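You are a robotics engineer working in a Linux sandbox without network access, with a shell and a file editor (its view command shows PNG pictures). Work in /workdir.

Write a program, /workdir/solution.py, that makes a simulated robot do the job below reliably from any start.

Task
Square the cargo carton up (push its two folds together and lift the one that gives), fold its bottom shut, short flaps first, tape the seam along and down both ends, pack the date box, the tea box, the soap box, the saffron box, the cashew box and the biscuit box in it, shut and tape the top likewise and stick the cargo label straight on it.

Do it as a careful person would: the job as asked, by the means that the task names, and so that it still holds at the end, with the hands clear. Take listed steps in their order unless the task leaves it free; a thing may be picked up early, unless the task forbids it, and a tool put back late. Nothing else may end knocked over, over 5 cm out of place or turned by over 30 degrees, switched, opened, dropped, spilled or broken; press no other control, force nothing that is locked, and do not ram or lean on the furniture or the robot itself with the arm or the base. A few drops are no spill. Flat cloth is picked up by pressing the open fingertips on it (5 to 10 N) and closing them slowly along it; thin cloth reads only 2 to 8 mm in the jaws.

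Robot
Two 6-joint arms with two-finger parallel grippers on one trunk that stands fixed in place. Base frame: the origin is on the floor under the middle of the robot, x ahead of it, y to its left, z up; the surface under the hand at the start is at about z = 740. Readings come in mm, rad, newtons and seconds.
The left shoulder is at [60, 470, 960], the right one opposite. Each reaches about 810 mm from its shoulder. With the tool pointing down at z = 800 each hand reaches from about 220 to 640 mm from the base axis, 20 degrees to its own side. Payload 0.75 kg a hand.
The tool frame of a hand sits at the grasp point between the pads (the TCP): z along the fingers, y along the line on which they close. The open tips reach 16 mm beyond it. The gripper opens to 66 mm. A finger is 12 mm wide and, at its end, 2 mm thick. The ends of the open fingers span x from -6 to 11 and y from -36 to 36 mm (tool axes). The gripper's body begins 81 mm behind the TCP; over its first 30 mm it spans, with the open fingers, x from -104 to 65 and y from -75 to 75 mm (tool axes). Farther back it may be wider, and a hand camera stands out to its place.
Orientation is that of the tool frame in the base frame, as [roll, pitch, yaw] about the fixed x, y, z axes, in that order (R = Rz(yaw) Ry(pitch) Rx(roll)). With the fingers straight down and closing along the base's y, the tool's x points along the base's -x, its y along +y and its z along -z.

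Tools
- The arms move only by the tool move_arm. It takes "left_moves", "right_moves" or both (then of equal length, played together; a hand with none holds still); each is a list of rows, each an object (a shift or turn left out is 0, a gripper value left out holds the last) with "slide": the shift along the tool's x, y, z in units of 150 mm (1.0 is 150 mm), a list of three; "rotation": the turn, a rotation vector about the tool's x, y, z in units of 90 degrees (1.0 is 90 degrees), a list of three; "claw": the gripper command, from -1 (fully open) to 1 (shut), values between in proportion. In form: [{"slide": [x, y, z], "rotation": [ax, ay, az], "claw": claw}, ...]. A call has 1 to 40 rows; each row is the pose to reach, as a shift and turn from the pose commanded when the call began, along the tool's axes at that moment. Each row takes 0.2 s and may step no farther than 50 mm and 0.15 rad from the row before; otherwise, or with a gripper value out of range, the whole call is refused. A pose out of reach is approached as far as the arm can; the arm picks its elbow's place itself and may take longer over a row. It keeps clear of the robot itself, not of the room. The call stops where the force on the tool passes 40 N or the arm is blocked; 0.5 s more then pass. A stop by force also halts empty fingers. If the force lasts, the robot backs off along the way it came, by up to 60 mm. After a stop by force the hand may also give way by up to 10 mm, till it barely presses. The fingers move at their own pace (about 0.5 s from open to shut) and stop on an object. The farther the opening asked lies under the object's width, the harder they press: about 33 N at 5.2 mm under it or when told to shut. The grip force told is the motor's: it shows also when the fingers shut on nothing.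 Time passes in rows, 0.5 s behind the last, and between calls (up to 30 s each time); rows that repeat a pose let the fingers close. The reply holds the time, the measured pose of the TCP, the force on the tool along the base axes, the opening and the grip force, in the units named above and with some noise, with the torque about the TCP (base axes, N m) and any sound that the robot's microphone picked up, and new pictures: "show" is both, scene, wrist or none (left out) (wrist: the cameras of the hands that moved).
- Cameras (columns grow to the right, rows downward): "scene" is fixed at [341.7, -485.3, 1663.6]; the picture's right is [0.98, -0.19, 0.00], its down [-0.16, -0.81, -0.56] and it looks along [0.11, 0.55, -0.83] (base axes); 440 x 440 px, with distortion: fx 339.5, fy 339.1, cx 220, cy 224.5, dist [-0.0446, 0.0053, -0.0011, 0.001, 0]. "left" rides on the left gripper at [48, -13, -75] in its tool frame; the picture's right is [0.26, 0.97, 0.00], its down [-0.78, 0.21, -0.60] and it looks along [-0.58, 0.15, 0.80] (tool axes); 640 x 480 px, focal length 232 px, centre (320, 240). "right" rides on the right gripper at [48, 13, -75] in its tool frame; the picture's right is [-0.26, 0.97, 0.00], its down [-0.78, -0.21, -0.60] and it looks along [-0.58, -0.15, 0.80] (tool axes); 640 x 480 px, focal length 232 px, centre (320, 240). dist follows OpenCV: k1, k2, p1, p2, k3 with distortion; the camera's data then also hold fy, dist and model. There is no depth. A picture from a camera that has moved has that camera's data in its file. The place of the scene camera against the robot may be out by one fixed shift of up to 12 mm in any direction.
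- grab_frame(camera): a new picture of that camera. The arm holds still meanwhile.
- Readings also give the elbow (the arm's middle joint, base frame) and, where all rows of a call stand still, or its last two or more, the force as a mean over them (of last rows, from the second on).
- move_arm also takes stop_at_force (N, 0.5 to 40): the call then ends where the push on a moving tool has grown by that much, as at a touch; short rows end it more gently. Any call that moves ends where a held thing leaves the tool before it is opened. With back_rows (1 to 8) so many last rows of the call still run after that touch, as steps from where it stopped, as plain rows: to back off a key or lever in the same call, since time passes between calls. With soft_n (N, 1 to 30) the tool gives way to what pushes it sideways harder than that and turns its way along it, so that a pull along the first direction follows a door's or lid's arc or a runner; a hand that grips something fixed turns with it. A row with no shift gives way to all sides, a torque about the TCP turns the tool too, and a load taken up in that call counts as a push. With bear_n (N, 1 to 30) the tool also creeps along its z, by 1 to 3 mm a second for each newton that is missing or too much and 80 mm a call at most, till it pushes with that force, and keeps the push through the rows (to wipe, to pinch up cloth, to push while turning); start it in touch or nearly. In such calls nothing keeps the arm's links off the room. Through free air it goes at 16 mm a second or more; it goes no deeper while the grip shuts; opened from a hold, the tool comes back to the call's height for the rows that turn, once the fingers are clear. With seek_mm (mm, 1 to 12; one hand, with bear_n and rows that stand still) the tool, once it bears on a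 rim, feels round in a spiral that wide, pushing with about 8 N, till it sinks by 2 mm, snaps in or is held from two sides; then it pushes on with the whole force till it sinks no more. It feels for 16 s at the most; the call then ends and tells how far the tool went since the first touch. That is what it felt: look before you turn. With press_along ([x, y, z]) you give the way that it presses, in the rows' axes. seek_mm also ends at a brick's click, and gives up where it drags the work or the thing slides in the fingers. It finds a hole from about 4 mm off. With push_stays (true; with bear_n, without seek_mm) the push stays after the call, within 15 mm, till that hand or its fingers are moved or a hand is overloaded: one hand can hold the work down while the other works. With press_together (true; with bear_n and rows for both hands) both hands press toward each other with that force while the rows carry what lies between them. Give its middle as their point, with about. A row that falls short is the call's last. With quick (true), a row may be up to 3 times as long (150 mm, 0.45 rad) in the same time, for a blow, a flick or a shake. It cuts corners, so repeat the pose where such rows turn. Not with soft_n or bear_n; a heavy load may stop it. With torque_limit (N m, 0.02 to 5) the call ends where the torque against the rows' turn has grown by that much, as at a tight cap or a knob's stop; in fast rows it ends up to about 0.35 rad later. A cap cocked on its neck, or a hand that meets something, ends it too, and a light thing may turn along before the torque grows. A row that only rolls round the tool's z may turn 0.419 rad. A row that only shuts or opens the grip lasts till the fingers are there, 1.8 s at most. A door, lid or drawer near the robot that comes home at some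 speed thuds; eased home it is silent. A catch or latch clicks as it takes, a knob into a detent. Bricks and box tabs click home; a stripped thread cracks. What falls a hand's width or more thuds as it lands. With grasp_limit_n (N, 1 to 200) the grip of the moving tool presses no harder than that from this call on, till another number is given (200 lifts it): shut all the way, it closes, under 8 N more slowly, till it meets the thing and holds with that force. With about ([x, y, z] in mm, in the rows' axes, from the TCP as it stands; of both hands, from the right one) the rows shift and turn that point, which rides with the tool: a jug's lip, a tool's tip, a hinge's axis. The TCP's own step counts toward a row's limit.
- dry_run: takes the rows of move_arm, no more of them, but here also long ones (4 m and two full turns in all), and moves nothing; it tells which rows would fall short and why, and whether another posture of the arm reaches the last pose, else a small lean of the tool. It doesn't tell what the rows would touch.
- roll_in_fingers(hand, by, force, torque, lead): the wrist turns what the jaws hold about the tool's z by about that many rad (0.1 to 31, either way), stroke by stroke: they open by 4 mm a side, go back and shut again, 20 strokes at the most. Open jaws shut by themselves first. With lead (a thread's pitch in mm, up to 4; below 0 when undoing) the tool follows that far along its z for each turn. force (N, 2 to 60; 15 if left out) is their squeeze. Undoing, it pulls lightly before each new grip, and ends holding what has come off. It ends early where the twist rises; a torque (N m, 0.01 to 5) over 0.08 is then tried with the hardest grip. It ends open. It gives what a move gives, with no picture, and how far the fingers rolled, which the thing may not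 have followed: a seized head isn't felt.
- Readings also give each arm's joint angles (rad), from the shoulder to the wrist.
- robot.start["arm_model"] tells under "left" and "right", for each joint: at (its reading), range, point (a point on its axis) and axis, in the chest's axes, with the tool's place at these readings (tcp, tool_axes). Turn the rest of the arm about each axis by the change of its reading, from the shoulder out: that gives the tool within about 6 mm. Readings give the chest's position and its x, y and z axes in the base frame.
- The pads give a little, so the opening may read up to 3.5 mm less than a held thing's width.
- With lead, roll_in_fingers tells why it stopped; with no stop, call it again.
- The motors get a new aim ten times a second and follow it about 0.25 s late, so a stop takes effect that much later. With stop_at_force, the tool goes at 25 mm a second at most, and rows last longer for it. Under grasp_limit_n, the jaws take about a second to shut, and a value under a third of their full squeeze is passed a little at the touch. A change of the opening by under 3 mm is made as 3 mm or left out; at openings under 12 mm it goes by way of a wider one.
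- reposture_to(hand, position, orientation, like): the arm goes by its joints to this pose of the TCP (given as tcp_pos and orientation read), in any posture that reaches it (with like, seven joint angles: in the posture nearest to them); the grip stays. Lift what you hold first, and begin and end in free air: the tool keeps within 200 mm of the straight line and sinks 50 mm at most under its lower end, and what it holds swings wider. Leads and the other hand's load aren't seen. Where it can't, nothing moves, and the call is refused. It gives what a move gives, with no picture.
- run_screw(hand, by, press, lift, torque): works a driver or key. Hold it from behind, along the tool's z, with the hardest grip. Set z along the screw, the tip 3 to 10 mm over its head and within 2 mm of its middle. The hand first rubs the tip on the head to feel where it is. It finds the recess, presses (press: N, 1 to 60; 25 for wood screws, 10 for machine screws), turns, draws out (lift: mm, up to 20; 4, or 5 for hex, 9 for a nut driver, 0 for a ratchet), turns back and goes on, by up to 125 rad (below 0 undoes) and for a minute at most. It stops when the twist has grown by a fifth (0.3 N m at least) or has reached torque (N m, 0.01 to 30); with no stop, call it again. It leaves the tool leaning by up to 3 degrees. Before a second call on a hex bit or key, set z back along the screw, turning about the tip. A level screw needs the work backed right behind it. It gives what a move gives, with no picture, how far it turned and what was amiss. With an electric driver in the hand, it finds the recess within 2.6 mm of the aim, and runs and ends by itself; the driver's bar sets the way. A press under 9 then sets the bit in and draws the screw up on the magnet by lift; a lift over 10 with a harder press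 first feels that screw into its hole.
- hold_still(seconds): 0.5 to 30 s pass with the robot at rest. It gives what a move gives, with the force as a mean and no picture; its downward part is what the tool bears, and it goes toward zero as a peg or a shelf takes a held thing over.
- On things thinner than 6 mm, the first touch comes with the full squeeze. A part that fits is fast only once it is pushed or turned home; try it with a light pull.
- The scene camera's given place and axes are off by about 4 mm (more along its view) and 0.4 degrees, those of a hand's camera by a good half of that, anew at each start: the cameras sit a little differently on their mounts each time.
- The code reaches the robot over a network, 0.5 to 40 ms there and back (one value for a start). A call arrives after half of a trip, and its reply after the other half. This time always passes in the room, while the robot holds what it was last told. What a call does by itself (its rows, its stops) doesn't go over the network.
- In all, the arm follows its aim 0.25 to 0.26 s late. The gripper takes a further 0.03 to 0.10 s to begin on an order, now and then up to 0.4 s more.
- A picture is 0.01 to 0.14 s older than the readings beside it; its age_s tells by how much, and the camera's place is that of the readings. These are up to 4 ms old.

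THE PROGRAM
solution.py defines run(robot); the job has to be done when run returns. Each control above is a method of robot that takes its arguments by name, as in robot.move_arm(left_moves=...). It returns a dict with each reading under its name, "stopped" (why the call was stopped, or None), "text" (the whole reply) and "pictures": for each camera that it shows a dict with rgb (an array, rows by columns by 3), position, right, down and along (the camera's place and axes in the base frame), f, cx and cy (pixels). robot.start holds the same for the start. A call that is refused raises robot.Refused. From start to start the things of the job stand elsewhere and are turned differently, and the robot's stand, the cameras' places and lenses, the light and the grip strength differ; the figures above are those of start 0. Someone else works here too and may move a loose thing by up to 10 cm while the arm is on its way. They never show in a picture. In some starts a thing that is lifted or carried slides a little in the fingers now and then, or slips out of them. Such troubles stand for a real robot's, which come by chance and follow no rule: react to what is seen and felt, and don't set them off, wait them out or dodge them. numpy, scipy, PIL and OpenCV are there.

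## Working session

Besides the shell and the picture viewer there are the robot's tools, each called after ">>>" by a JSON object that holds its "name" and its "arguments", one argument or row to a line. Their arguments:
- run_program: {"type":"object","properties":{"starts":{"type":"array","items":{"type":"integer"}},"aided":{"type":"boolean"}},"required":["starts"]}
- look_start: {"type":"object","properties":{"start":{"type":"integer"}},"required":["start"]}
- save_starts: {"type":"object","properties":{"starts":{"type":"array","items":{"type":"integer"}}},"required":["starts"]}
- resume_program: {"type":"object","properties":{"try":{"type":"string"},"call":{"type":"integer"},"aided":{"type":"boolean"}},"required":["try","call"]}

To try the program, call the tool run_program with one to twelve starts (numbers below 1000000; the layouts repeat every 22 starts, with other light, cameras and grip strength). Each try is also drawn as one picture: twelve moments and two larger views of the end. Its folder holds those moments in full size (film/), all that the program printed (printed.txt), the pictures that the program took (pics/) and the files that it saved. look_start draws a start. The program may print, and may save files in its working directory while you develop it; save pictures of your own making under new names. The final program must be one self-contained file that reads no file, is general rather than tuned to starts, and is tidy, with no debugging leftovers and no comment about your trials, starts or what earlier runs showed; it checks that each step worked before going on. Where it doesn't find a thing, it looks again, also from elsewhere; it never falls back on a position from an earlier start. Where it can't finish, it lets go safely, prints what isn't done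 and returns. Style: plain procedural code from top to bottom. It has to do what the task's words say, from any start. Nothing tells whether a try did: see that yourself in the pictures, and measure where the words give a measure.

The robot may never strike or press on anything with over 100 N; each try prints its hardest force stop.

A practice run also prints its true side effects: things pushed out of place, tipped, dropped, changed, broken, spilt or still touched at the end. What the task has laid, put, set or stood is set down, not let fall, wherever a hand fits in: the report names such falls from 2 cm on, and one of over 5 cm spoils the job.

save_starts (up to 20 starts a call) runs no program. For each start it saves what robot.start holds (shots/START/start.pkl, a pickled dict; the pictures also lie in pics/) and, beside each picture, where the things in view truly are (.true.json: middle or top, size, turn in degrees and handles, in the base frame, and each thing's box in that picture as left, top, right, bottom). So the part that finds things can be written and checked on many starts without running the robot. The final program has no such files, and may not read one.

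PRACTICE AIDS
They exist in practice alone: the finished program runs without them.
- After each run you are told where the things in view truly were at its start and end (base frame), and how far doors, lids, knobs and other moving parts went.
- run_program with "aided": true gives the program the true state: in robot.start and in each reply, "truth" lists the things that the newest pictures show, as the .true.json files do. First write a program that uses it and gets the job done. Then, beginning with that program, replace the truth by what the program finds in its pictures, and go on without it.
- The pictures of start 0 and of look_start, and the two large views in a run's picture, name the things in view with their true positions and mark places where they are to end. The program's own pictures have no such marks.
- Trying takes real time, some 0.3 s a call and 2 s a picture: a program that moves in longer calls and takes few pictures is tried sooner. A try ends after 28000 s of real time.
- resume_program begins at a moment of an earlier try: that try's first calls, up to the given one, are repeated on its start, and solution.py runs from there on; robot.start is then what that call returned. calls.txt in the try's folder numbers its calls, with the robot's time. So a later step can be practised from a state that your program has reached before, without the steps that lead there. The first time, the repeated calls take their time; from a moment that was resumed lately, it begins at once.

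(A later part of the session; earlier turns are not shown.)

>>> {"name": "run_program", "arguments": {
  "starts": [121,123,124,125,127,128,129,133,134,135,136,137],
  "aided": true
}}

```text
start 121: the program ran to its end; ended at 1200 s after 536 calls; force stops 0; side effects: none; picture: runs/100_start121/film.png
truly, at the start (base frame, mm): cargo carton middle [311.0, 112.0, 742.0], turned -89.0 degrees; date box middle [289.0, 347.0, 758.0], turned -81.0 degrees; cargo carton inside top [266.0, 112.0, 828.0], turned -89.0 degrees; tea box middle [246.0, 534.0, 760.0], turned -135.0 degrees; soap box middle [415.0, 323.0, 755.0], turned -93.0 degrees; saffron box middle [369.0, 468.0, 751.0], turned -90.0 degrees; cashew box middle [502.0, 335.0, 759.0], turned 113.0 degrees; biscuit box middle [506.0, 547.0, 757.0], turned 141.0 degrees; cargo label middle [298.0, -289.0, 815.0], turned -72.0 degrees; cargo carton left wall middle [310.0, 147.0, 749.0], turned to 2.0 degrees (shut 90.0, open 0.0); cargo carton front bottom flap middle [217.0, 111.0, 742.0], turned to 0.0 degrees (shut 90.0, open 0.0); cargo carton back wall middle [312.0, -58.0, 752.0], turned to 178.0 degrees (shut 90.0, open 0.0); cargo carton left bottom flap middle [220.0, 147.0, 749.0], turned to 0.0 degrees (shut 90.0, open 0.0); cargo carton back bottom flap middle [218.0, -59.0, 752.0], turned to 0.0 degrees (shut 90.0, open 0.0); cargo carton front top flap middle [405.0, 113.0, 742.0], turned to 0.0 degrees (shut 90.0, open 0.0); cargo carton left top flap middle [400.0, 148.0, 749.0], turned to 0.0 degrees (shut 90.0, open 0.0)
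truly, at the end (base frame, mm): cargo carton middle [448.0, 32.0, 792.0], turned -32.0 degrees; cargo label middle [377.0, -78.0, 845.0], turned 58.0 degrees; label feeder middle [323.0, -281.0, 777.0], turned -72.0 degrees; cargo carton back wall middle [356.0, -116.0, 792.0], turned to 90.5 degrees (shut 90.0, open 0.0); cargo carton back top flap middle [379.0, -79.0, 843.0], turned to 90.2 degrees (shut 90.0, open 0.0); red tape gun middle [610.0, -381.0, 769.0], turned 68.0 degrees; cargo carton right top flap middle [469.0, -84.0, 839.0], turned to 90.0 degrees (shut 90.0, open 0.0)
truly, parts that move: cargo carton left wall turns from 90 (shut) to 0 (open) degrees: 2 at the start, 2 to 109.4 on the way, 89.5 at the end; cargo carton front bottom flap turns from 90 (shut) to 0 (open) degrees: 0 at the start, -1.5 to 90.3 on the way, 90 at the end; cargo carton back wall turns from 90 (shut) to 0 (open) degrees: 178 at the start, 45 to 178 on the way, 90.5 at the end; cargo carton left bottom flap turns from 90 (shut) to 0 (open) degrees: 0 at the start, 0 to 111.1 on the way, 89.7 at the end; cargo carton back bottom flap turns from 90 (shut) to 0 (open) degrees: 0 at the start, -2.6 to 90.3 on the way, 90 at the end; cargo carton front top flap turns from 90 (shut) to 0 (open) degrees: 0 at the start, 0 to 90.3 on the way, 90.2 at the end; cargo carton left top flap turns from 90 (shut) to 0 (open) degrees: 0 at the start, 0 to 113.6 on the way, 90 at the end; cargo carton back top flap turns from 90 (shut) to 0 (open) degrees: 0 at the start, -1.8 to 90.3 on the way, 90.2 at the end
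The carton is packed, taped and labelled.

start 123: the program ran to its end; ended at 1059 s after 485 calls; force stops 0; side effects: none; picture: runs/100_start123/film.png
truly, at the start (base frame, mm): cargo carton middle [470.0, 135.0, 742.0], turned -90.0 degrees; date box middle [479.0, 538.0, 758.0], turned 166.0 degrees; cargo carton inside top [425.0, 135.0, 828.0], turned -90.0 degrees; tea box middle [357.0, 393.0, 760.0], turned 179.0 degrees; soap box middle [395.0, 310.0, 755.0], turned -21.0 degrees; saffron box middle [651.0, 513.0, 751.0], turned -160.0 degrees; cashew box middle [545.0, 437.0, 759.0], turned -111.0 degrees; biscuit box middle [653.0, 427.0, 757.0], turned 173.0 degrees; cargo label middle [370.0, -265.0, 815.0], turned -90.0 degrees; cargo carton back bottom flap middle [376.0, -35.0, 752.0], turned to 0.0 degrees (shut 90.0, open 0.0); cargo carton front bottom flap middle [376.0, 135.0, 742.0], turned to 0.0 degrees (shut 90.0, open 0.0); cargo carton back wall middle [470.0, -35.0, 752.0], turned to 178.0 degrees (shut 90.0, open 0.0); cargo carton left bottom flap middle [380.0, 170.0, 749.0], turned to 0.0 degrees (shut 90.0, open 0.0); cargo carton left wall middle [470.0, 170.0, 749.0], turned to 2.0 degrees (shut 90.0, open 0.0); label feeder middle [396.0, -265.0, 777.0], turned -90.0 degrees; cargo carton back top flap middle [564.0, -35.0, 752.0], turned to 0.0 degrees (shut 90.0, open 0.0)
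truly, at the end (base frame, mm): cargo carton middle [451.0, 30.0, 792.0], turned -33.0 degrees; cargo label middle [380.0, -77.0, 845.0], turned 59.0 degrees; label feeder middle [396.0, -265.0, 777.0], turned -90.0 degrees; cargo carton back wall middle [358.0, -117.0, 792.0], turned to 90.5 degrees (shut 90.0, open 0.0); cargo carton back top flap middle [382.0, -81.0, 843.0], turned to 90.2 degrees (shut 90.0, open 0.0); red tape gun middle [623.0, -373.0, 769.0], turned 80.0 degrees; cargo carton right top flap middle [471.0, -86.0, 839.0], turned to 90.0 degrees (shut 90.0, open 0.0)
truly, parts that move: cargo carton back bottom flap turns from 90 (shut) to 0 (open) degrees: 0 at the start, -2.5 to 90.3 on the way, 90 at the end; cargo carton front bottom flap turns from 90 (shut) to 0 (open) degrees: 0 at the start, -1.5 to 90.3 on the way, 90 at the end; cargo carton back wall turns from 90 (shut) to 0 (open) degrees: 178 at the start, 45 to 178 on the way, 90.5 at the end; cargo carton left bottom flap turns from 90 (shut) to 0 (open) degrees: 0 at the start, 0 to 111.8 on the way, 89.7 at the end; cargo carton left wall turns from 90 (shut) to 0 (open) degrees: 2 at the start, 2 to 135 on the way, 89.5 at the end; cargo carton back top flap turns from 90 (shut) to 0 (open) degrees: 0 at the start, -1 to 90.3 on the way, 90.2 at the end; cargo carton left top flap turns from 90 (shut) to 0 (open) degrees: 0 at the start, 0 to 111.5 on the way, 90 at the end; cargo carton front top flap turns from 90 (shut) to 0 (open) degrees: 0 at the start, -0.3 to 90.3 on the way, 90.2 at the end
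The carton is packed, taped and labelled.

start 124: the program ran to its end; ended at 1042 s after 478 calls; force stops 0; side effects: none; picture: runs/100_start124/film.png
truly, at the start (base frame, mm): date box middle [296.0, 331.0, 758.0], turned 13.0 degrees; cargo carton inside top [468.0, 170.0, 828.0], turned -89.0 degrees; tea box middle [477.0, 539.0, 760.0], turned -108.0 degrees; soap box middle [312.0, 448.0, 755.0], turned 37.0 degrees; saffron box middle [417.0, 385.0, 751.0], turned -177.0 degrees; cashew box middle [555.0, 346.0, 759.0], turned 10.0 degrees; biscuit box middle [633.0, 425.0, 757.0], turned 176.0 degrees; cargo label middle [312.0, -309.0, 815.0], turned -67.0 degrees; cargo carton back bottom flap middle [421.0, -1.0, 752.0], turned to 0.0 degrees (shut 90.0, open 0.0); cargo carton right bottom flap middle [425.0, -36.0, 745.0], turned to -0.0 degrees (shut 90.0, open 0.0); cargo carton back wall middle [515.0, 1.0, 752.0], turned to 178.0 degrees (shut 90.0, open 0.0); cargo carton front bottom flap middle [419.0, 169.0, 742.0], turned to 0.0 degrees (shut 90.0, open 0.0); cargo carton left bottom flap middle [423.0, 205.0, 749.0], turned to 0.0 degrees (shut 90.0, open 0.0); cargo carton back top flap middle [609.0, 2.0, 752.0], turned to 0.0 degrees (shut 90.0, open 0.0); label feeder middle [336.0, -298.0, 777.0], turned -67.0 degrees; cargo carton left wall middle [513.0, 206.0, 749.0], turned to 2.0 degrees (shut 90.0, open 0.0)
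truly, at the end (base frame, mm): cargo label middle [380.0, -80.0, 845.0], turned 56.0 degrees; label feeder middle [336.0, -298.0, 777.0], turned -67.0 degrees; red tape gun middle [536.0, -325.0, 769.0], turned 75.0 degrees; cargo carton back wall middle [357.0, -115.0, 792.0], turned to 90.5 degrees (shut 90.0, open 0.0); cargo carton back top flap middle [382.0, -79.0, 843.0], turned to 90.2 degrees (shut 90.0, open 0.0); cargo carton right top flap middle [470.0, -87.0, 839.0], turned to 89.9 degrees (shut 90.0, open 0.0); cargo carton right wall middle [506.0, -111.0, 792.0], turned to 89.5 degrees (shut 90.0, open 0.0)
truly, parts that move: cargo carton back bottom flap turns from 90 (shut) to 0 (open) degrees: 0 at the start, -2.5 to 90.3 on the way, 90 at the end; cargo carton right bottom flap turns from 90 (shut) to 0 (open) degrees: -0 at the start, -0 to 111 on the way, 89.7 at the end; cargo carton back wall turns from 90 (shut) to 0 (open) degrees: 178 at the start, 45 to 178 on the way, 90.5 at the end; cargo carton front bottom flap turns from 90 (shut) to 0 (open) degrees: 0 at the start, -1.5 to 90.3 on the way, 90 at the end; cargo carton left bottom flap turns from 90 (shut) to 0 (open) degrees: 0 at the start, 0 to 108.9 on the way, 89.7 at the end; cargo carton back top flap turns from 90 (shut) to 0 (open) degrees: 0 at the start, -1.4 to 90.3 on the way, 90.2 at the end; cargo carton left wall turns from 90 (shut) to 0 (open) degrees: 2 at the start, 2 to 110.4 on the way, 89.5 at the end; cargo carton left top flap turns from 90 (shut) to 0 (open) degrees: 0 at the start, 0 to 113.7 on the way, 89.9 at the end
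The carton is packed, taped and labelled.

start 125: the program ran to its end; ended at 1076 s after 485 calls; force stops 0; side effects: none; picture: runs/100_start125/film.png
truly, at the start (base frame, mm): cargo carton middle [370.0, 135.0, 742.0], turned -90.0 degrees; date box middle [543.0, 393.0, 758.0], turned -116.0 degrees; cargo carton inside top [325.0, 135.0, 828.0], turned -90.0 degrees; tea box middle [430.0, 392.0, 760.0], turned 12.0 degrees; soap box middle [392.0, 303.0, 755.0], turned -179.0 degrees; saffron box middle [273.0, 359.0, 751.0], turned 15.0 degrees; cashew box middle [484.0, 522.0, 759.0], turned -122.0 degrees; biscuit box middle [263.0, 542.0, 757.0], turned -77.0 degrees; cargo label middle [270.0, -265.0, 815.0], turned -90.0 degrees; cargo carton back bottom flap middle [276.0, -35.0, 752.0], turned to 0.0 degrees (shut 90.0, open 0.0); cargo carton back wall middle [370.0, -35.0, 752.0], turned to 178.0 degrees (shut 90.0, open 0.0); cargo carton front bottom flap middle [276.0, 135.0, 742.0], turned to 0.0 degrees (shut 90.0, open 0.0); cargo carton left bottom flap middle [280.0, 170.0, 749.0], turned to 0.0 degrees (shut 90.0, open 0.0); cargo carton left wall middle [370.0, 170.0, 749.0], turned to 2.0 degrees (shut 90.0, open 0.0); cargo carton back top flap middle [464.0, -35.0, 752.0], turned to 0.0 degrees (shut 90.0, open 0.0); cargo carton front top flap middle [464.0, 135.0, 742.0], turned to 0.0 degrees (shut 90.0, open 0.0)
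truly, at the end (base frame, mm): cargo carton middle [444.0, 29.0, 792.0], turned -32.0 degrees; cargo label middle [375.0, -82.0, 845.0], turned 57.0 degrees; label feeder middle [296.0, -265.0, 777.0], turned -90.0 degrees; red tape gun middle [521.0, -374.0, 769.0], turned 80.0 degrees; cargo carton back wall middle [352.0, -119.0, 792.0], turned to 90.5 degrees (shut 90.0, open 0.0); cargo carton back top flap middle [375.0, -82.0, 843.0], turned to 90.2 degrees (shut 90.0, open 0.0); cargo carton right top flap middle [465.0, -87.0, 839.0], turned to 90.0 degrees (shut 90.0, open 0.0)
truly, parts that move: cargo carton back bottom flap turns from 90 (shut) to 0 (open) degrees: 0 at the start, -2.7 to 90.3 on the way, 90 at the end; cargo carton back wall turns from 90 (shut) to 0 (open) degrees: 178 at the start, 45 to 178 on the way, 90.5 at the end; cargo carton front bottom flap turns from 90 (shut) to 0 (open) degrees: 0 at the start, -1.5 to 90.3 on the way, 90 at the end; cargo carton left bottom flap turns from 90 (shut) to 0 (open) degrees: 0 at the start, 0 to 111.7 on the way, 89.7 at the end; cargo carton left wall turns from 90 (shut) to 0 (open) degrees: 2 at the start, 2 to 110.1 on the way, 89.5 at the end; cargo carton back top flap turns from 90 (shut) to 0 (open) degrees: 0 at the start, -2.8 to 90.3 on the way, 90.2 at the end; cargo carton front top flap turns from 90 (shut) to 0 (open) degrees: 0 at the start, 0 to 90.3 on the way, 90.2 at the end; cargo carton left top flap turns from 90 (shut) to 0 (open) degrees: 0 at the start, 0 to 113.2 on the way, 90 at the end
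The carton is packed, taped and labelled.

start 127: the program ran to its end; ended at 1066 s after 480 calls; force stops 0; side effects: none; picture: runs/100_start127/film.png
truly, at the start (base frame, mm): cargo carton middle [470.0, 135.0, 742.0], turned -90.0 degrees; date box middle [499.0, 539.0, 758.0], turned 81.0 degrees; cargo carton inside top [425.0, 135.0, 828.0], turned -90.0 degrees; tea box middle [314.0, 501.0, 760.0], turned -101.0 degrees; soap box middle [408.0, 320.0, 755.0], turned 5.0 degrees; saffron box middle [636.0, 523.0, 751.0], turned 153.0 degrees; cashew box middle [503.0, 422.0, 759.0], turned 122.0 degrees; biscuit box middle [656.0, 339.0, 757.0], turned -107.0 degrees; cargo label middle [370.0, -265.0, 815.0], turned -90.0 degrees; cargo carton back bottom flap middle [376.0, -35.0, 752.0], turned to 0.0 degrees (shut 90.0, open 0.0); cargo carton right bottom flap middle [380.0, -70.0, 745.0], turned to -0.0 degrees (shut 90.0, open 0.0); cargo carton front bottom flap middle [376.0, 135.0, 742.0], turned to 0.0 degrees (shut 90.0, open 0.0); cargo carton left bottom flap middle [380.0, 170.0, 749.0], turned to 0.0 degrees (shut 90.0, open 0.0); cargo carton back wall middle [470.0, -35.0, 752.0], turned to 178.0 degrees (shut 90.0, open 0.0); cargo carton right wall middle [470.0, -70.0, 745.0], turned to 2.0 degrees (shut 90.0, open 0.0); cargo carton left wall middle [470.0, 170.0, 749.0], turned to 2.0 degrees (shut 90.0, open 0.0)
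truly, at the end (base frame, mm): cargo label middle [376.0, -78.0, 845.0], turned 57.0 degrees; label feeder middle [396.0, -265.0, 777.0], turned -90.0 degrees; cargo carton back wall middle [354.0, -119.0, 792.0], turned to 90.5 degrees (shut 90.0, open 0.0); cargo carton back top flap middle [377.0, -82.0, 843.0], turned to 90.2 degrees (shut 90.0, open 0.0); cargo carton right top flap middle [466.0, -88.0, 839.0], turned to 89.9 degrees (shut 90.0, open 0.0); red tape gun middle [626.0, -379.0, 769.0], turned 82.0 degrees
truly, parts that move: cargo carton back bottom flap turns from 90 (shut) to 0 (open) degrees: 0 at the start, -2.6 to 90.3 on the way, 90 at the end; cargo carton right bottom flap turns from 90 (shut) to 0 (open) degrees: -0 at the start, -0 to 111.4 on the way, 89.7 at the end; cargo carton front bottom flap turns from 90 (shut) to 0 (open) degrees: 0 at the start, -1.5 to 90.3 on the way, 90 at the end; cargo carton left bottom flap turns from 90 (shut) to 0 (open) degrees: 0 at the start, 0 to 111.8 on the way, 89.7 at the end; cargo carton back wall turns from 90 (shut) to 0 (open) degrees: 178 at the start, 45 to 178 on the way, 90.5 at the end; cargo carton right wall turns from 90 (shut) to 0 (open) degrees: 2 at the start, 2 to 135 on the way, 89.5 at the end; cargo carton left wall turns from 90 (shut) to 0 (open) degrees: 2 at the start, 2 to 107.5 on the way, 89.5 at the end; cargo carton left top flap turns from 90 (shut) to 0 (open) degrees: 0 at the start, 0 to 109.2 on the way, 89.9 at the end
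The carton is packed, taped and labelled.

start 128: the program ran to its end; ended at 2026 s after 803 calls; force stops 0; side effects: none; picture: runs/100_start128/film.png
truly, at the start (base frame, mm): cargo carton middle [383.0, 102.0, 742.0], turned -86.0 degrees; date box middle [331.0, 334.0, 758.0], turned 96.0 degrees; cargo carton inside top [339.0, 99.0, 828.0], turned -86.0 degrees; tea box middle [611.0, 442.0, 760.0], turned 66.0 degrees; soap box middle [308.0, 450.0, 755.0], turned -153.0 degrees; saffron box middle [509.0, 341.0, 751.0], turned -74.0 degrees; cashew box middle [619.0, 306.0, 759.0], turned 99.0 degrees; biscuit box middle [453.0, 475.0, 757.0], turned -20.0 degrees; cargo label middle [292.0, -286.0, 815.0], turned -101.0 degrees; cargo carton back bottom flap middle [300.0, -74.0, 752.0], turned to 0.0 degrees (shut 90.0, open 0.0); cargo carton back wall middle [394.0, -68.0, 752.0], turned to 178.0 degrees (shut 90.0, open 0.0); cargo carton front bottom flap middle [289.0, 96.0, 742.0], turned to 0.0 degrees (shut 90.0, open 0.0); cargo carton left bottom flap middle [291.0, 131.0, 749.0], turned to 0.0 degrees (shut 90.0, open 0.0); cargo carton left wall middle [381.0, 137.0, 749.0], turned to 2.0 degrees (shut 90.0, open 0.0); cargo carton back top flap middle [488.0, -62.0, 752.0], turned to 0.0 degrees (shut 90.0, open 0.0); cargo carton front top flap middle [477.0, 108.0, 742.0], turned to 0.0 degrees (shut 90.0, open 0.0)
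truly, at the end (base frame, mm): cargo carton middle [459.0, 29.0, 792.0], turned -33.0 degrees; cargo label middle [292.0, -286.0, 815.0], turned -101.0 degrees; label feeder middle [318.0, -291.0, 777.0], turned -101.0 degrees; red tape gun middle [559.0, -450.0, 769.0], turned -96.0 degrees; cargo carton back wall middle [365.0, -117.0, 792.0], turned to 90.6 degrees (shut 90.0, open 0.0); cargo carton back top flap middle [389.0, -81.0, 843.0], turned to 90.2 degrees (shut 90.0, open 0.0); cargo carton right wall middle [514.0, -110.0, 792.0], turned to 89.4 degrees (shut 90.0, open 0.0)
truly, parts that move: cargo carton back bottom flap turns from 90 (shut) to 0 (open) degrees: 0 at the start, -2.8 to 90.3 on the way, 90 at the end; cargo carton back wall turns from 90 (shut) to 0 (open) degrees: 178 at the start, 45 to 178 on the way, 90.6 at the end; cargo carton front bottom flap turns from 90 (shut) to 0 (open) degrees: 0 at the start, -1.5 to 90.3 on the way, 90 at the end; cargo carton left bottom flap turns from 90 (shut) to 0 (open) degrees: 0 at the start, 0 to 115.1 on the way, 89.7 at the end; cargo carton left wall turns from 90 (shut) to 0 (open) degrees: 2 at the start, 2 to 135 on the way, 89.4 at the end; cargo carton back top flap turns from 90 (shut) to 0 (open) degrees: 0 at the start, -3.2 to 90.3 on the way, 90.2 at the end; cargo carton front top flap turns from 90 (shut) to 0 (open) degrees: 0 at the start, -1.4 to 90.3 on the way, 90.3 at the end; cargo carton left top flap turns from 90 (shut) to 0 (open) degrees: 0 at the start, 0 to 113.7 on the way, 90 at the end
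Taping is broken off, as the tape gun slipped.
Stopped, as the tape gun cannot be picked up. Not done: tape2, label, home.

start 129: the program ran to its end; ended at 1112 s after 501 calls; force stops 0; side effects: none; picture: runs/100_start129/film.png
truly, at the start (base frame, mm): cargo carton middle [431.0, 49.0, 742.0], turned -86.0 degrees; date box middle [582.0, 430.0, 758.0], turned 165.0 degrees; cargo carton inside top [387.0, 46.0, 828.0], turned -86.0 degrees; tea box middle [388.0, 330.0, 760.0], turned 153.0 degrees; soap box middle [521.0, 283.0, 755.0], turned -1.0 degrees; saffron box middle [428.0, 425.0, 751.0], turned 74.0 degrees; cashew box middle [697.0, 258.0, 759.0], turned 9.0 degrees; biscuit box middle [639.0, 337.0, 757.0], turned 15.0 degrees; cargo label middle [377.0, -334.0, 815.0], turned -95.0 degrees; cargo carton front bottom flap middle [338.0, 42.0, 742.0], turned to 0.0 degrees (shut 90.0, open 0.0); cargo carton back bottom flap middle [350.0, -127.0, 752.0], turned to 0.0 degrees (shut 90.0, open 0.0); cargo carton left bottom flap middle [339.0, 78.0, 749.0], turned to 0.0 degrees (shut 90.0, open 0.0); cargo carton back wall middle [444.0, -120.0, 752.0], turned to 178.0 degrees (shut 90.0, open 0.0); cargo carton left wall middle [429.0, 84.0, 749.0], turned to 2.0 degrees (shut 90.0, open 0.0); cargo carton left top flap middle [518.0, 91.0, 749.0], turned to 0.0 degrees (shut 90.0, open 0.0); cargo carton front top flap middle [525.0, 56.0, 742.0], turned to 0.0 degrees (shut 90.0, open 0.0)
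truly, at the end (base frame, mm): cargo carton middle [450.0, 25.0, 792.0], turned -33.0 degrees; cargo label middle [380.0, -83.0, 845.0], turned 58.0 degrees; label feeder middle [403.0, -336.0, 777.0], turned -95.0 degrees; cargo carton back wall middle [357.0, -122.0, 792.0], turned to 90.5 degrees (shut 90.0, open 0.0); cargo carton back top flap middle [381.0, -85.0, 843.0], turned to 90.3 degrees (shut 90.0, open 0.0); cargo carton right top flap middle [470.0, -91.0, 839.0], turned to 90.0 degrees (shut 90.0, open 0.0); red tape gun middle [639.0, -449.0, 769.0], turned 86.0 degrees; cargo carton right wall middle [506.0, -114.0, 792.0], turned to 89.5 degrees (shut 90.0, open 0.0)
truly, parts that move: cargo carton front bottom flap turns from 90 (shut) to 0 (open) degrees: 0 at the start, -1.5 to 90.3 on the way, 90 at the end; cargo carton back bottom flap turns from 90 (shut) to 0 (open) degrees: 0 at the start, -2.7 to 90.3 on the way, 90 at the end; cargo carton left bottom flap turns from 90 (shut) to 0 (open) degrees: 0 at the start, 0 to 112.4 on the way, 89.7 at the end; cargo carton back wall turns from 90 (shut) to 0 (open) degrees: 178 at the start, 45 to 178 on the way, 90.5 at the end; cargo carton left wall turns from 90 (shut) to 0 (open) degrees: 2 at the start, 2 to 107.4 on the way, 89.5 at the end; cargo carton left top flap turns from 90 (shut) to 0 (open) degrees: 0 at the start, 0 to 112 on the way, 90 at the end; cargo carton front top flap turns from 90 (shut) to 0 (open) degrees: 0 at the start, 0 to 90.3 on the way, 90.2 at the end; cargo carton right bottom flap turns from 90 (shut) to 0 (open) degrees: -0 at the start, -0 to 111.5 on the way, 89.7 at the end
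The carton is packed, taped and labelled.

start 133: the program ran to its end; ended at 1053 s after 478 calls; force stops 0; side effects: none; picture: runs/100_start133/film.png
truly, at the start (base frame, mm): cargo carton middle [430.0, 120.0, 742.0], turned -99.0 degrees; date box middle [340.0, 359.0, 758.0], turned -89.0 degrees; cargo carton inside top [386.0, 127.0, 828.0], turned -99.0 degrees; tea box middle [338.0, 503.0, 760.0], turned 104.0 degrees; soap box middle [477.0, 490.0, 755.0], turned -65.0 degrees; saffron box middle [623.0, 468.0, 751.0], turned 160.0 degrees; cashew box middle [508.0, 305.0, 759.0], turned 14.0 degrees; biscuit box middle [724.0, 366.0, 757.0], turned -143.0 degrees; cargo label middle [371.0, -295.0, 815.0], turned -60.0 degrees; cargo carton back bottom flap middle [311.0, -34.0, 752.0], turned to 0.0 degrees (shut 90.0, open 0.0); cargo carton right bottom flap middle [310.0, -69.0, 745.0], turned to -0.0 degrees (shut 90.0, open 0.0); cargo carton back wall middle [404.0, -48.0, 752.0], turned to 178.0 degrees (shut 90.0, open 0.0); cargo carton front bottom flap middle [337.0, 134.0, 742.0], turned to 0.0 degrees (shut 90.0, open 0.0); cargo carton left bottom flap middle [346.0, 168.0, 749.0], turned to 0.0 degrees (shut 90.0, open 0.0); cargo carton left wall middle [435.0, 155.0, 749.0], turned to 2.0 degrees (shut 90.0, open 0.0); cargo carton back top flap middle [497.0, -62.0, 752.0], turned to 0.0 degrees (shut 90.0, open 0.0)
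truly, at the end (base frame, mm): cargo label middle [385.0, -81.0, 845.0], turned 60.0 degrees; label feeder middle [393.0, -282.0, 777.0], turned -60.0 degrees; cargo carton back wall middle [363.0, -117.0, 792.0], turned to 90.4 degrees (shut 90.0, open 0.0); cargo carton back top flap middle [386.0, -81.0, 843.0], turned to 90.2 degrees (shut 90.0, open 0.0); cargo carton right top flap middle [475.0, -86.0, 839.0], turned to 90.0 degrees (shut 90.0, open 0.0); red tape gun middle [631.0, -364.0, 769.0], turned 66.0 degrees; cargo carton right wall middle [512.0, -109.0, 792.0], turned to 89.6 degrees (shut 90.0, open 0.0)
truly, parts that move: cargo carton back bottom flap turns from 90 (shut) to 0 (open) degrees: 0 at the start, -2.6 to 90.3 on the way, 90 at the end; cargo carton right bottom flap turns from 90 (shut) to 0 (open) degrees: -0 at the start, -0 to 111.1 on the way, 89.7 at the end; cargo carton back wall turns from 90 (shut) to 0 (open) degrees: 178 at the start, 45 to 178 on the way, 90.4 at the end; cargo carton front bottom flap turns from 90 (shut) to 0 (open) degrees: 0 at the start, -1.4 to 90.3 on the way, 90 at the end; cargo carton left bottom flap turns from 90 (shut) to 0 (open) degrees: 0 at the start, 0 to 113.3 on the way, 89.7 at the end; cargo carton left wall turns from 90 (shut) to 0 (open) degrees: 2 at the start, 2 to 110 on the way, 89.6 at the end; cargo carton back top flap turns from 90 (shut) to 0 (open) degrees: 0 at the start, -2.2 to 90.3 on the way, 90.2 at the end; cargo carton left top flap turns from 90 (shut) to 0 (open) degrees: 0 at the start, 0 to 112.4 on the way, 90 at the end
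The carton is packed, taped and labelled.

start 134: the program ran to its end; ended at 1085 s after 489 calls; force stops 0; side effects: none; picture: runs/100_start134/film.png
truly, at the start (base frame, mm): cargo carton middle [429.0, 113.0, 742.0], turned -90.0 degrees; date box middle [290.0, 383.0, 758.0], turned 61.0 degrees; cargo carton inside top [385.0, 113.0, 828.0], turned -90.0 degrees; tea box middle [294.0, 512.0, 760.0], turned -140.0 degrees; soap box middle [408.0, 487.0, 755.0], turned -170.0 degrees; saffron box middle [554.0, 280.0, 751.0], turned -179.0 degrees; cashew box middle [462.0, 308.0, 759.0], turned 63.0 degrees; biscuit box middle [582.0, 381.0, 757.0], turned -111.0 degrees; cargo label middle [302.0, -287.0, 815.0], turned -119.0 degrees; cargo carton front bottom flap middle [335.0, 113.0, 742.0], turned to 0.0 degrees (shut 90.0, open 0.0); cargo carton back bottom flap middle [334.0, -56.0, 752.0], turned to 0.0 degrees (shut 90.0, open 0.0); cargo carton left bottom flap middle [339.0, 149.0, 749.0], turned to 0.0 degrees (shut 90.0, open 0.0); cargo carton back wall middle [428.0, -57.0, 752.0], turned to 178.0 degrees (shut 90.0, open 0.0); cargo carton left wall middle [429.0, 148.0, 749.0], turned to 2.0 degrees (shut 90.0, open 0.0); cargo carton front top flap middle [523.0, 112.0, 742.0], turned to 0.0 degrees (shut 90.0, open 0.0); cargo carton left top flap middle [519.0, 147.0, 749.0], turned to 0.0 degrees (shut 90.0, open 0.0)
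truly, at the end (base frame, mm): cargo carton middle [450.0, 28.0, 792.0], turned -33.0 degrees; cargo label middle [380.0, -76.0, 845.0], turned 57.0 degrees; label feeder middle [325.0, -300.0, 777.0], turned -119.0 degrees; cargo carton back wall middle [357.0, -119.0, 792.0], turned to 90.6 degrees (shut 90.0, open 0.0); cargo carton back top flap middle [381.0, -82.0, 843.0], turned to 90.2 degrees (shut 90.0, open 0.0); cargo carton right top flap middle [470.0, -88.0, 839.0], turned to 90.0 degrees (shut 90.0, open 0.0); red tape gun middle [638.0, -385.0, 769.0], turned 64.0 degrees
truly, parts that move: cargo carton front bottom flap turns from 90 (shut) to 0 (open) degrees: 0 at the start, -1.5 to 90.3 on the way, 90 at the end; cargo carton back bottom flap turns from 90 (shut) to 0 (open) degrees: 0 at the start, -2.6 to 90.3 on the way, 90 at the end; cargo carton left bottom flap turns from 90 (shut) to 0 (open) degrees: 0 at the start, 0 to 108.2 on the way, 89.7 at the end; cargo carton back wall turns from 90 (shut) to 0 (open) degrees: 178 at the start, 45 to 178 on the way, 90.6 at the end; cargo carton left wall turns from 90 (shut) to 0 (open) degrees: 2 at the start, 2 to 135 on the way, 89.4 at the end; cargo carton front top flap turns from 90 (shut) to 0 (open) degrees: 0 at the start, 0 to 90.3 on the way, 90.2 at the end; cargo carton left top flap turns from 90 (shut) to 0 (open) degrees: 0 at the start, 0 to 107.3 on the way, 90 at the end; cargo carton back top flap turns from 90 (shut) to 0 (open) degrees: 0 at the start, -2 to 90.3 on the way, 90.2 at the end
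The carton is packed, taped and labelled.

start 135: the program ran to its end; ended at 1276 s after 580 calls; force stops 0; side effects: none; picture: runs/100_start135/film.png
truly, at the start (base frame, mm): cargo carton middle [370.0, 135.0, 742.0], turned -90.0 degrees; date box middle [521.0, 504.0, 758.0], turned 2.0 degrees; cargo carton inside top [325.0, 135.0, 828.0], turned -90.0 degrees; tea box middle [239.0, 525.0, 760.0], turned 174.0 degrees; soap box middle [248.0, 326.0, 755.0], turned -170.0 degrees; saffron box middle [358.0, 539.0, 751.0], turned 24.0 degrees; cashew box middle [583.0, 352.0, 759.0], turned -19.0 degrees; biscuit box middle [385.0, 344.0, 757.0], turned 34.0 degrees; cargo label middle [270.0, -265.0, 815.0], turned -90.0 degrees; cargo carton back bottom flap middle [276.0, -35.0, 752.0], turned to 0.0 degrees (shut 90.0, open 0.0); cargo carton back wall middle [370.0, -35.0, 752.0], turned to 178.0 degrees (shut 90.0, open 0.0); cargo carton front bottom flap middle [276.0, 135.0, 742.0], turned to 0.0 degrees (shut 90.0, open 0.0); cargo carton left bottom flap middle [280.0, 170.0, 749.0], turned to 0.0 degrees (shut 90.0, open 0.0); cargo carton back top flap middle [464.0, -35.0, 752.0], turned to 0.0 degrees (shut 90.0, open 0.0); cargo carton left wall middle [370.0, 170.0, 749.0], turned to 2.0 degrees (shut 90.0, open 0.0); cargo carton front top flap middle [464.0, 135.0, 742.0], turned to 0.0 degrees (shut 90.0, open 0.0)
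truly, at the end (base frame, mm): cargo carton middle [447.0, 35.0, 792.0], turned -30.0 degrees; cargo label middle [381.0, -74.0, 845.0], turned 62.0 degrees; label feeder middle [296.0, -265.0, 777.0], turned -90.0 degrees; red tape gun middle [522.0, -375.0, 769.0], turned 80.0 degrees; cargo carton back wall middle [360.0, -115.0, 792.0], turned to 90.6 degrees (shut 90.0, open 0.0); cargo carton back top flap middle [382.0, -78.0, 843.0], turned to 90.2 degrees (shut 90.0, open 0.0); cargo carton right top flap middle [471.0, -80.0, 839.0], turned to 89.9 degrees (shut 90.0, open 0.0)
truly, parts that move: cargo carton back bottom flap turns from 90 (shut) to 0 (open) degrees: 0 at the start, -2.5 to 90.3 on the way, 90 at the end; cargo carton back wall turns from 90 (shut) to 0 (open) degrees: 178 at the start, 45 to 178 on the way, 90.6 at the end; cargo carton front bottom flap turns from 90 (shut) to 0 (open) degrees: 0 at the start, -1.5 to 90.3 on the way, 90 at the end; cargo carton left bottom flap turns from 90 (shut) to 0 (open) degrees: 0 at the start, 0 to 111.9 on the way, 89.7 at the end; cargo carton back top flap turns from 90 (shut) to 0 (open) degrees: 0 at the start, -1.4 to 90.3 on the way, 90.2 at the end; cargo carton left wall turns from 90 (shut) to 0 (open) degrees: 2 at the start, 2 to 109.3 on the way, 89.4 at the end; cargo carton front top flap turns from 90 (shut) to 0 (open) degrees: 0 at the start, 0 to 90.3 on the way, 90.2 at the end; cargo carton left top flap turns from 90 (shut) to 0 (open) degrees: 0 at the start, 0 to 112.9 on the way, 89.9 at the end
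The carton is packed, taped and labelled.

start 136: the program ran to its end; ended at 1056 s after 481 calls; force stops 0; side effects: none; picture: runs/100_start136/film.png
truly, at the start (base frame, mm): cargo carton middle [420.0, 135.0, 742.0], turned -90.0 degrees; date box middle [324.0, 538.0, 758.0], turned -164.0 degrees; cargo carton inside top [375.0, 135.0, 828.0], turned -90.0 degrees; tea box middle [292.0, 448.0, 760.0], turned 0.0 degrees; soap box middle [536.0, 332.0, 755.0], turned 65.0 degrees; saffron box middle [446.0, 390.0, 751.0], turned 57.0 degrees; cashew box middle [449.0, 533.0, 759.0], turned -35.0 degrees; biscuit box middle [617.0, 482.0, 757.0], turned -31.0 degrees; cargo label middle [320.0, -265.0, 815.0], turned -90.0 degrees; cargo carton back bottom flap middle [326.0, -35.0, 752.0], turned to 0.0 degrees (shut 90.0, open 0.0); cargo carton back wall middle [420.0, -35.0, 752.0], turned to 178.0 degrees (shut 90.0, open 0.0); cargo carton front bottom flap middle [326.0, 135.0, 742.0], turned to 0.0 degrees (shut 90.0, open 0.0); cargo carton left bottom flap middle [330.0, 170.0, 749.0], turned to 0.0 degrees (shut 90.0, open 0.0); cargo carton left wall middle [420.0, 170.0, 749.0], turned to 2.0 degrees (shut 90.0, open 0.0); cargo carton back top flap middle [514.0, -35.0, 752.0], turned to 0.0 degrees (shut 90.0, open 0.0); label feeder middle [346.0, -265.0, 777.0], turned -90.0 degrees
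truly, at the end (base frame, mm): cargo carton middle [446.0, 35.0, 792.0], turned -31.0 degrees; cargo label middle [377.0, -71.0, 845.0], turned 59.0 degrees; label feeder middle [346.0, -265.0, 777.0], turned -90.0 degrees; red tape gun middle [575.0, -375.0, 769.0], turned 83.0 degrees; cargo carton back wall middle [359.0, -115.0, 792.0], turned to 90.5 degrees (shut 90.0, open 0.0); cargo carton back top flap middle [381.0, -78.0, 843.0], turned to 90.3 degrees (shut 90.0, open 0.0); cargo carton right top flap middle [470.0, -81.0, 839.0], turned to 90.0 degrees (shut 90.0, open 0.0)
truly, parts that move: cargo carton back bottom flap turns from 90 (shut) to 0 (open) degrees: 0 at the start, -2.5 to 90.3 on the way, 90 at the end; cargo carton back wall turns from 90 (shut) to 0 (open) degrees: 178 at the start, 45 to 178 on the way, 90.5 at the end; cargo carton front bottom flap turns from 90 (shut) to 0 (open) degrees: 0 at the start, -1.5 to 90.3 on the way, 90 at the end; cargo carton left bottom flap turns from 90 (shut) to 0 (open) degrees: 0 at the start, 0 to 111.3 on the way, 89.7 at the end; cargo carton left wall turns from 90 (shut) to 0 (open) degrees: 2 at the start, 2 to 135 on the way, 89.5 at the end; cargo carton back top flap turns from 90 (shut) to 0 (open) degrees: 0 at the start, -2 to 90.3 on the way, 90.3 at the end; cargo carton left top flap turns from 90 (shut) to 0 (open) degrees: 0 at the start, 0 to 111.1 on the way, 90 at the end; cargo carton front top flap turns from 90 (shut) to 0 (open) degrees: 0 at the start, 0 to 90.3 on the way, 90.2 at the end
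The carton is packed, taped and labelled.

start 137: the program ran to its end; ended at 1156 s after 510 calls; force stops 0; side effects: none; picture: runs/100_start137/film.png
truly, at the start (base frame, mm): cargo carton middle [391.0, 111.0, 742.0], turned -79.0 degrees; date box middle [371.0, 381.0, 758.0], turned -1.0 degrees; cargo carton inside top [348.0, 102.0, 828.0], turned -79.0 degrees; tea box middle [385.0, 488.0, 760.0], turned -61.0 degrees; soap box middle [492.0, 331.0, 755.0], turned 116.0 degrees; saffron box middle [520.0, 480.0, 751.0], turned 95.0 degrees; cashew box middle [629.0, 328.0, 759.0], turned -159.0 degrees; biscuit box middle [660.0, 454.0, 757.0], turned 52.0 degrees; cargo label middle [411.0, -323.0, 815.0], turned -65.0 degrees; cargo carton back bottom flap middle [333.0, -74.0, 752.0], turned to 0.0 degrees (shut 90.0, open 0.0); cargo carton front bottom flap middle [299.0, 93.0, 742.0], turned to 0.0 degrees (shut 90.0, open 0.0); cargo carton left bottom flap middle [296.0, 128.0, 749.0], turned to 0.0 degrees (shut 90.0, open 0.0); cargo carton back wall middle [425.0, -55.0, 752.0], turned to 178.0 degrees (shut 90.0, open 0.0); cargo carton left wall middle [384.0, 146.0, 749.0], turned to 2.0 degrees (shut 90.0, open 0.0); cargo carton back top flap middle [517.0, -37.0, 752.0], turned to 0.0 degrees (shut 90.0, open 0.0); cargo carton front top flap middle [483.0, 130.0, 742.0], turned to 0.0 degrees (shut 90.0, open 0.0)
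truly, at the end (base frame, mm): cargo carton middle [447.0, 22.0, 792.0], turned -33.0 degrees; cargo label middle [377.0, -83.0, 845.0], turned 57.0 degrees; label feeder middle [434.0, -312.0, 777.0], turned -65.0 degrees; cargo carton back wall middle [352.0, -124.0, 792.0], turned to 90.6 degrees (shut 90.0, open 0.0); cargo carton back top flap middle [376.0, -88.0, 843.0], turned to 90.2 degrees (shut 90.0, open 0.0); cargo carton right top flap middle [465.0, -95.0, 839.0], turned to 90.0 degrees (shut 90.0, open 0.0); cargo carton right wall middle [501.0, -119.0, 792.0], turned to 89.4 degrees (shut 90.0, open 0.0)
truly, parts that move: cargo carton back bottom flap turns from 90 (shut) to 0 (open) degrees: 0 at the start, -2.7 to 90.3 on the way, 90 at the end; cargo carton front bottom flap turns from 90 (shut) to 0 (open) degrees: 0 at the start, -1.5 to 90.3 on the way, 90 at the end; cargo carton left bottom flap turns from 90 (shut) to 0 (open) degrees: 0 at the start, 0 to 113.7 on the way, 89.7 at the end; cargo carton back wall turns from 90 (shut) to 0 (open) degrees: 178 at the start, 45 to 178 on the way, 90.6 at the end; cargo carton left wall turns from 90 (shut) to 0 (open) degrees: 2 at the start, 2 to 109.7 on the way, 89.4 at the end; cargo carton back top flap turns from 90 (shut) to 0 (open) degrees: 0 at the start, -2 to 90.3 on the way, 90.2 at the end; cargo carton front top flap turns from 90 (shut) to 0 (open) degrees: 0 at the start, 0 to 90.3 on the way, 90.2 at the end; cargo carton left top flap turns from 90 (shut) to 0 (open) degrees: 0 at the start, 0 to 114.4 on the way, 90 at the end
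The carton is packed, taped and labelled.
```

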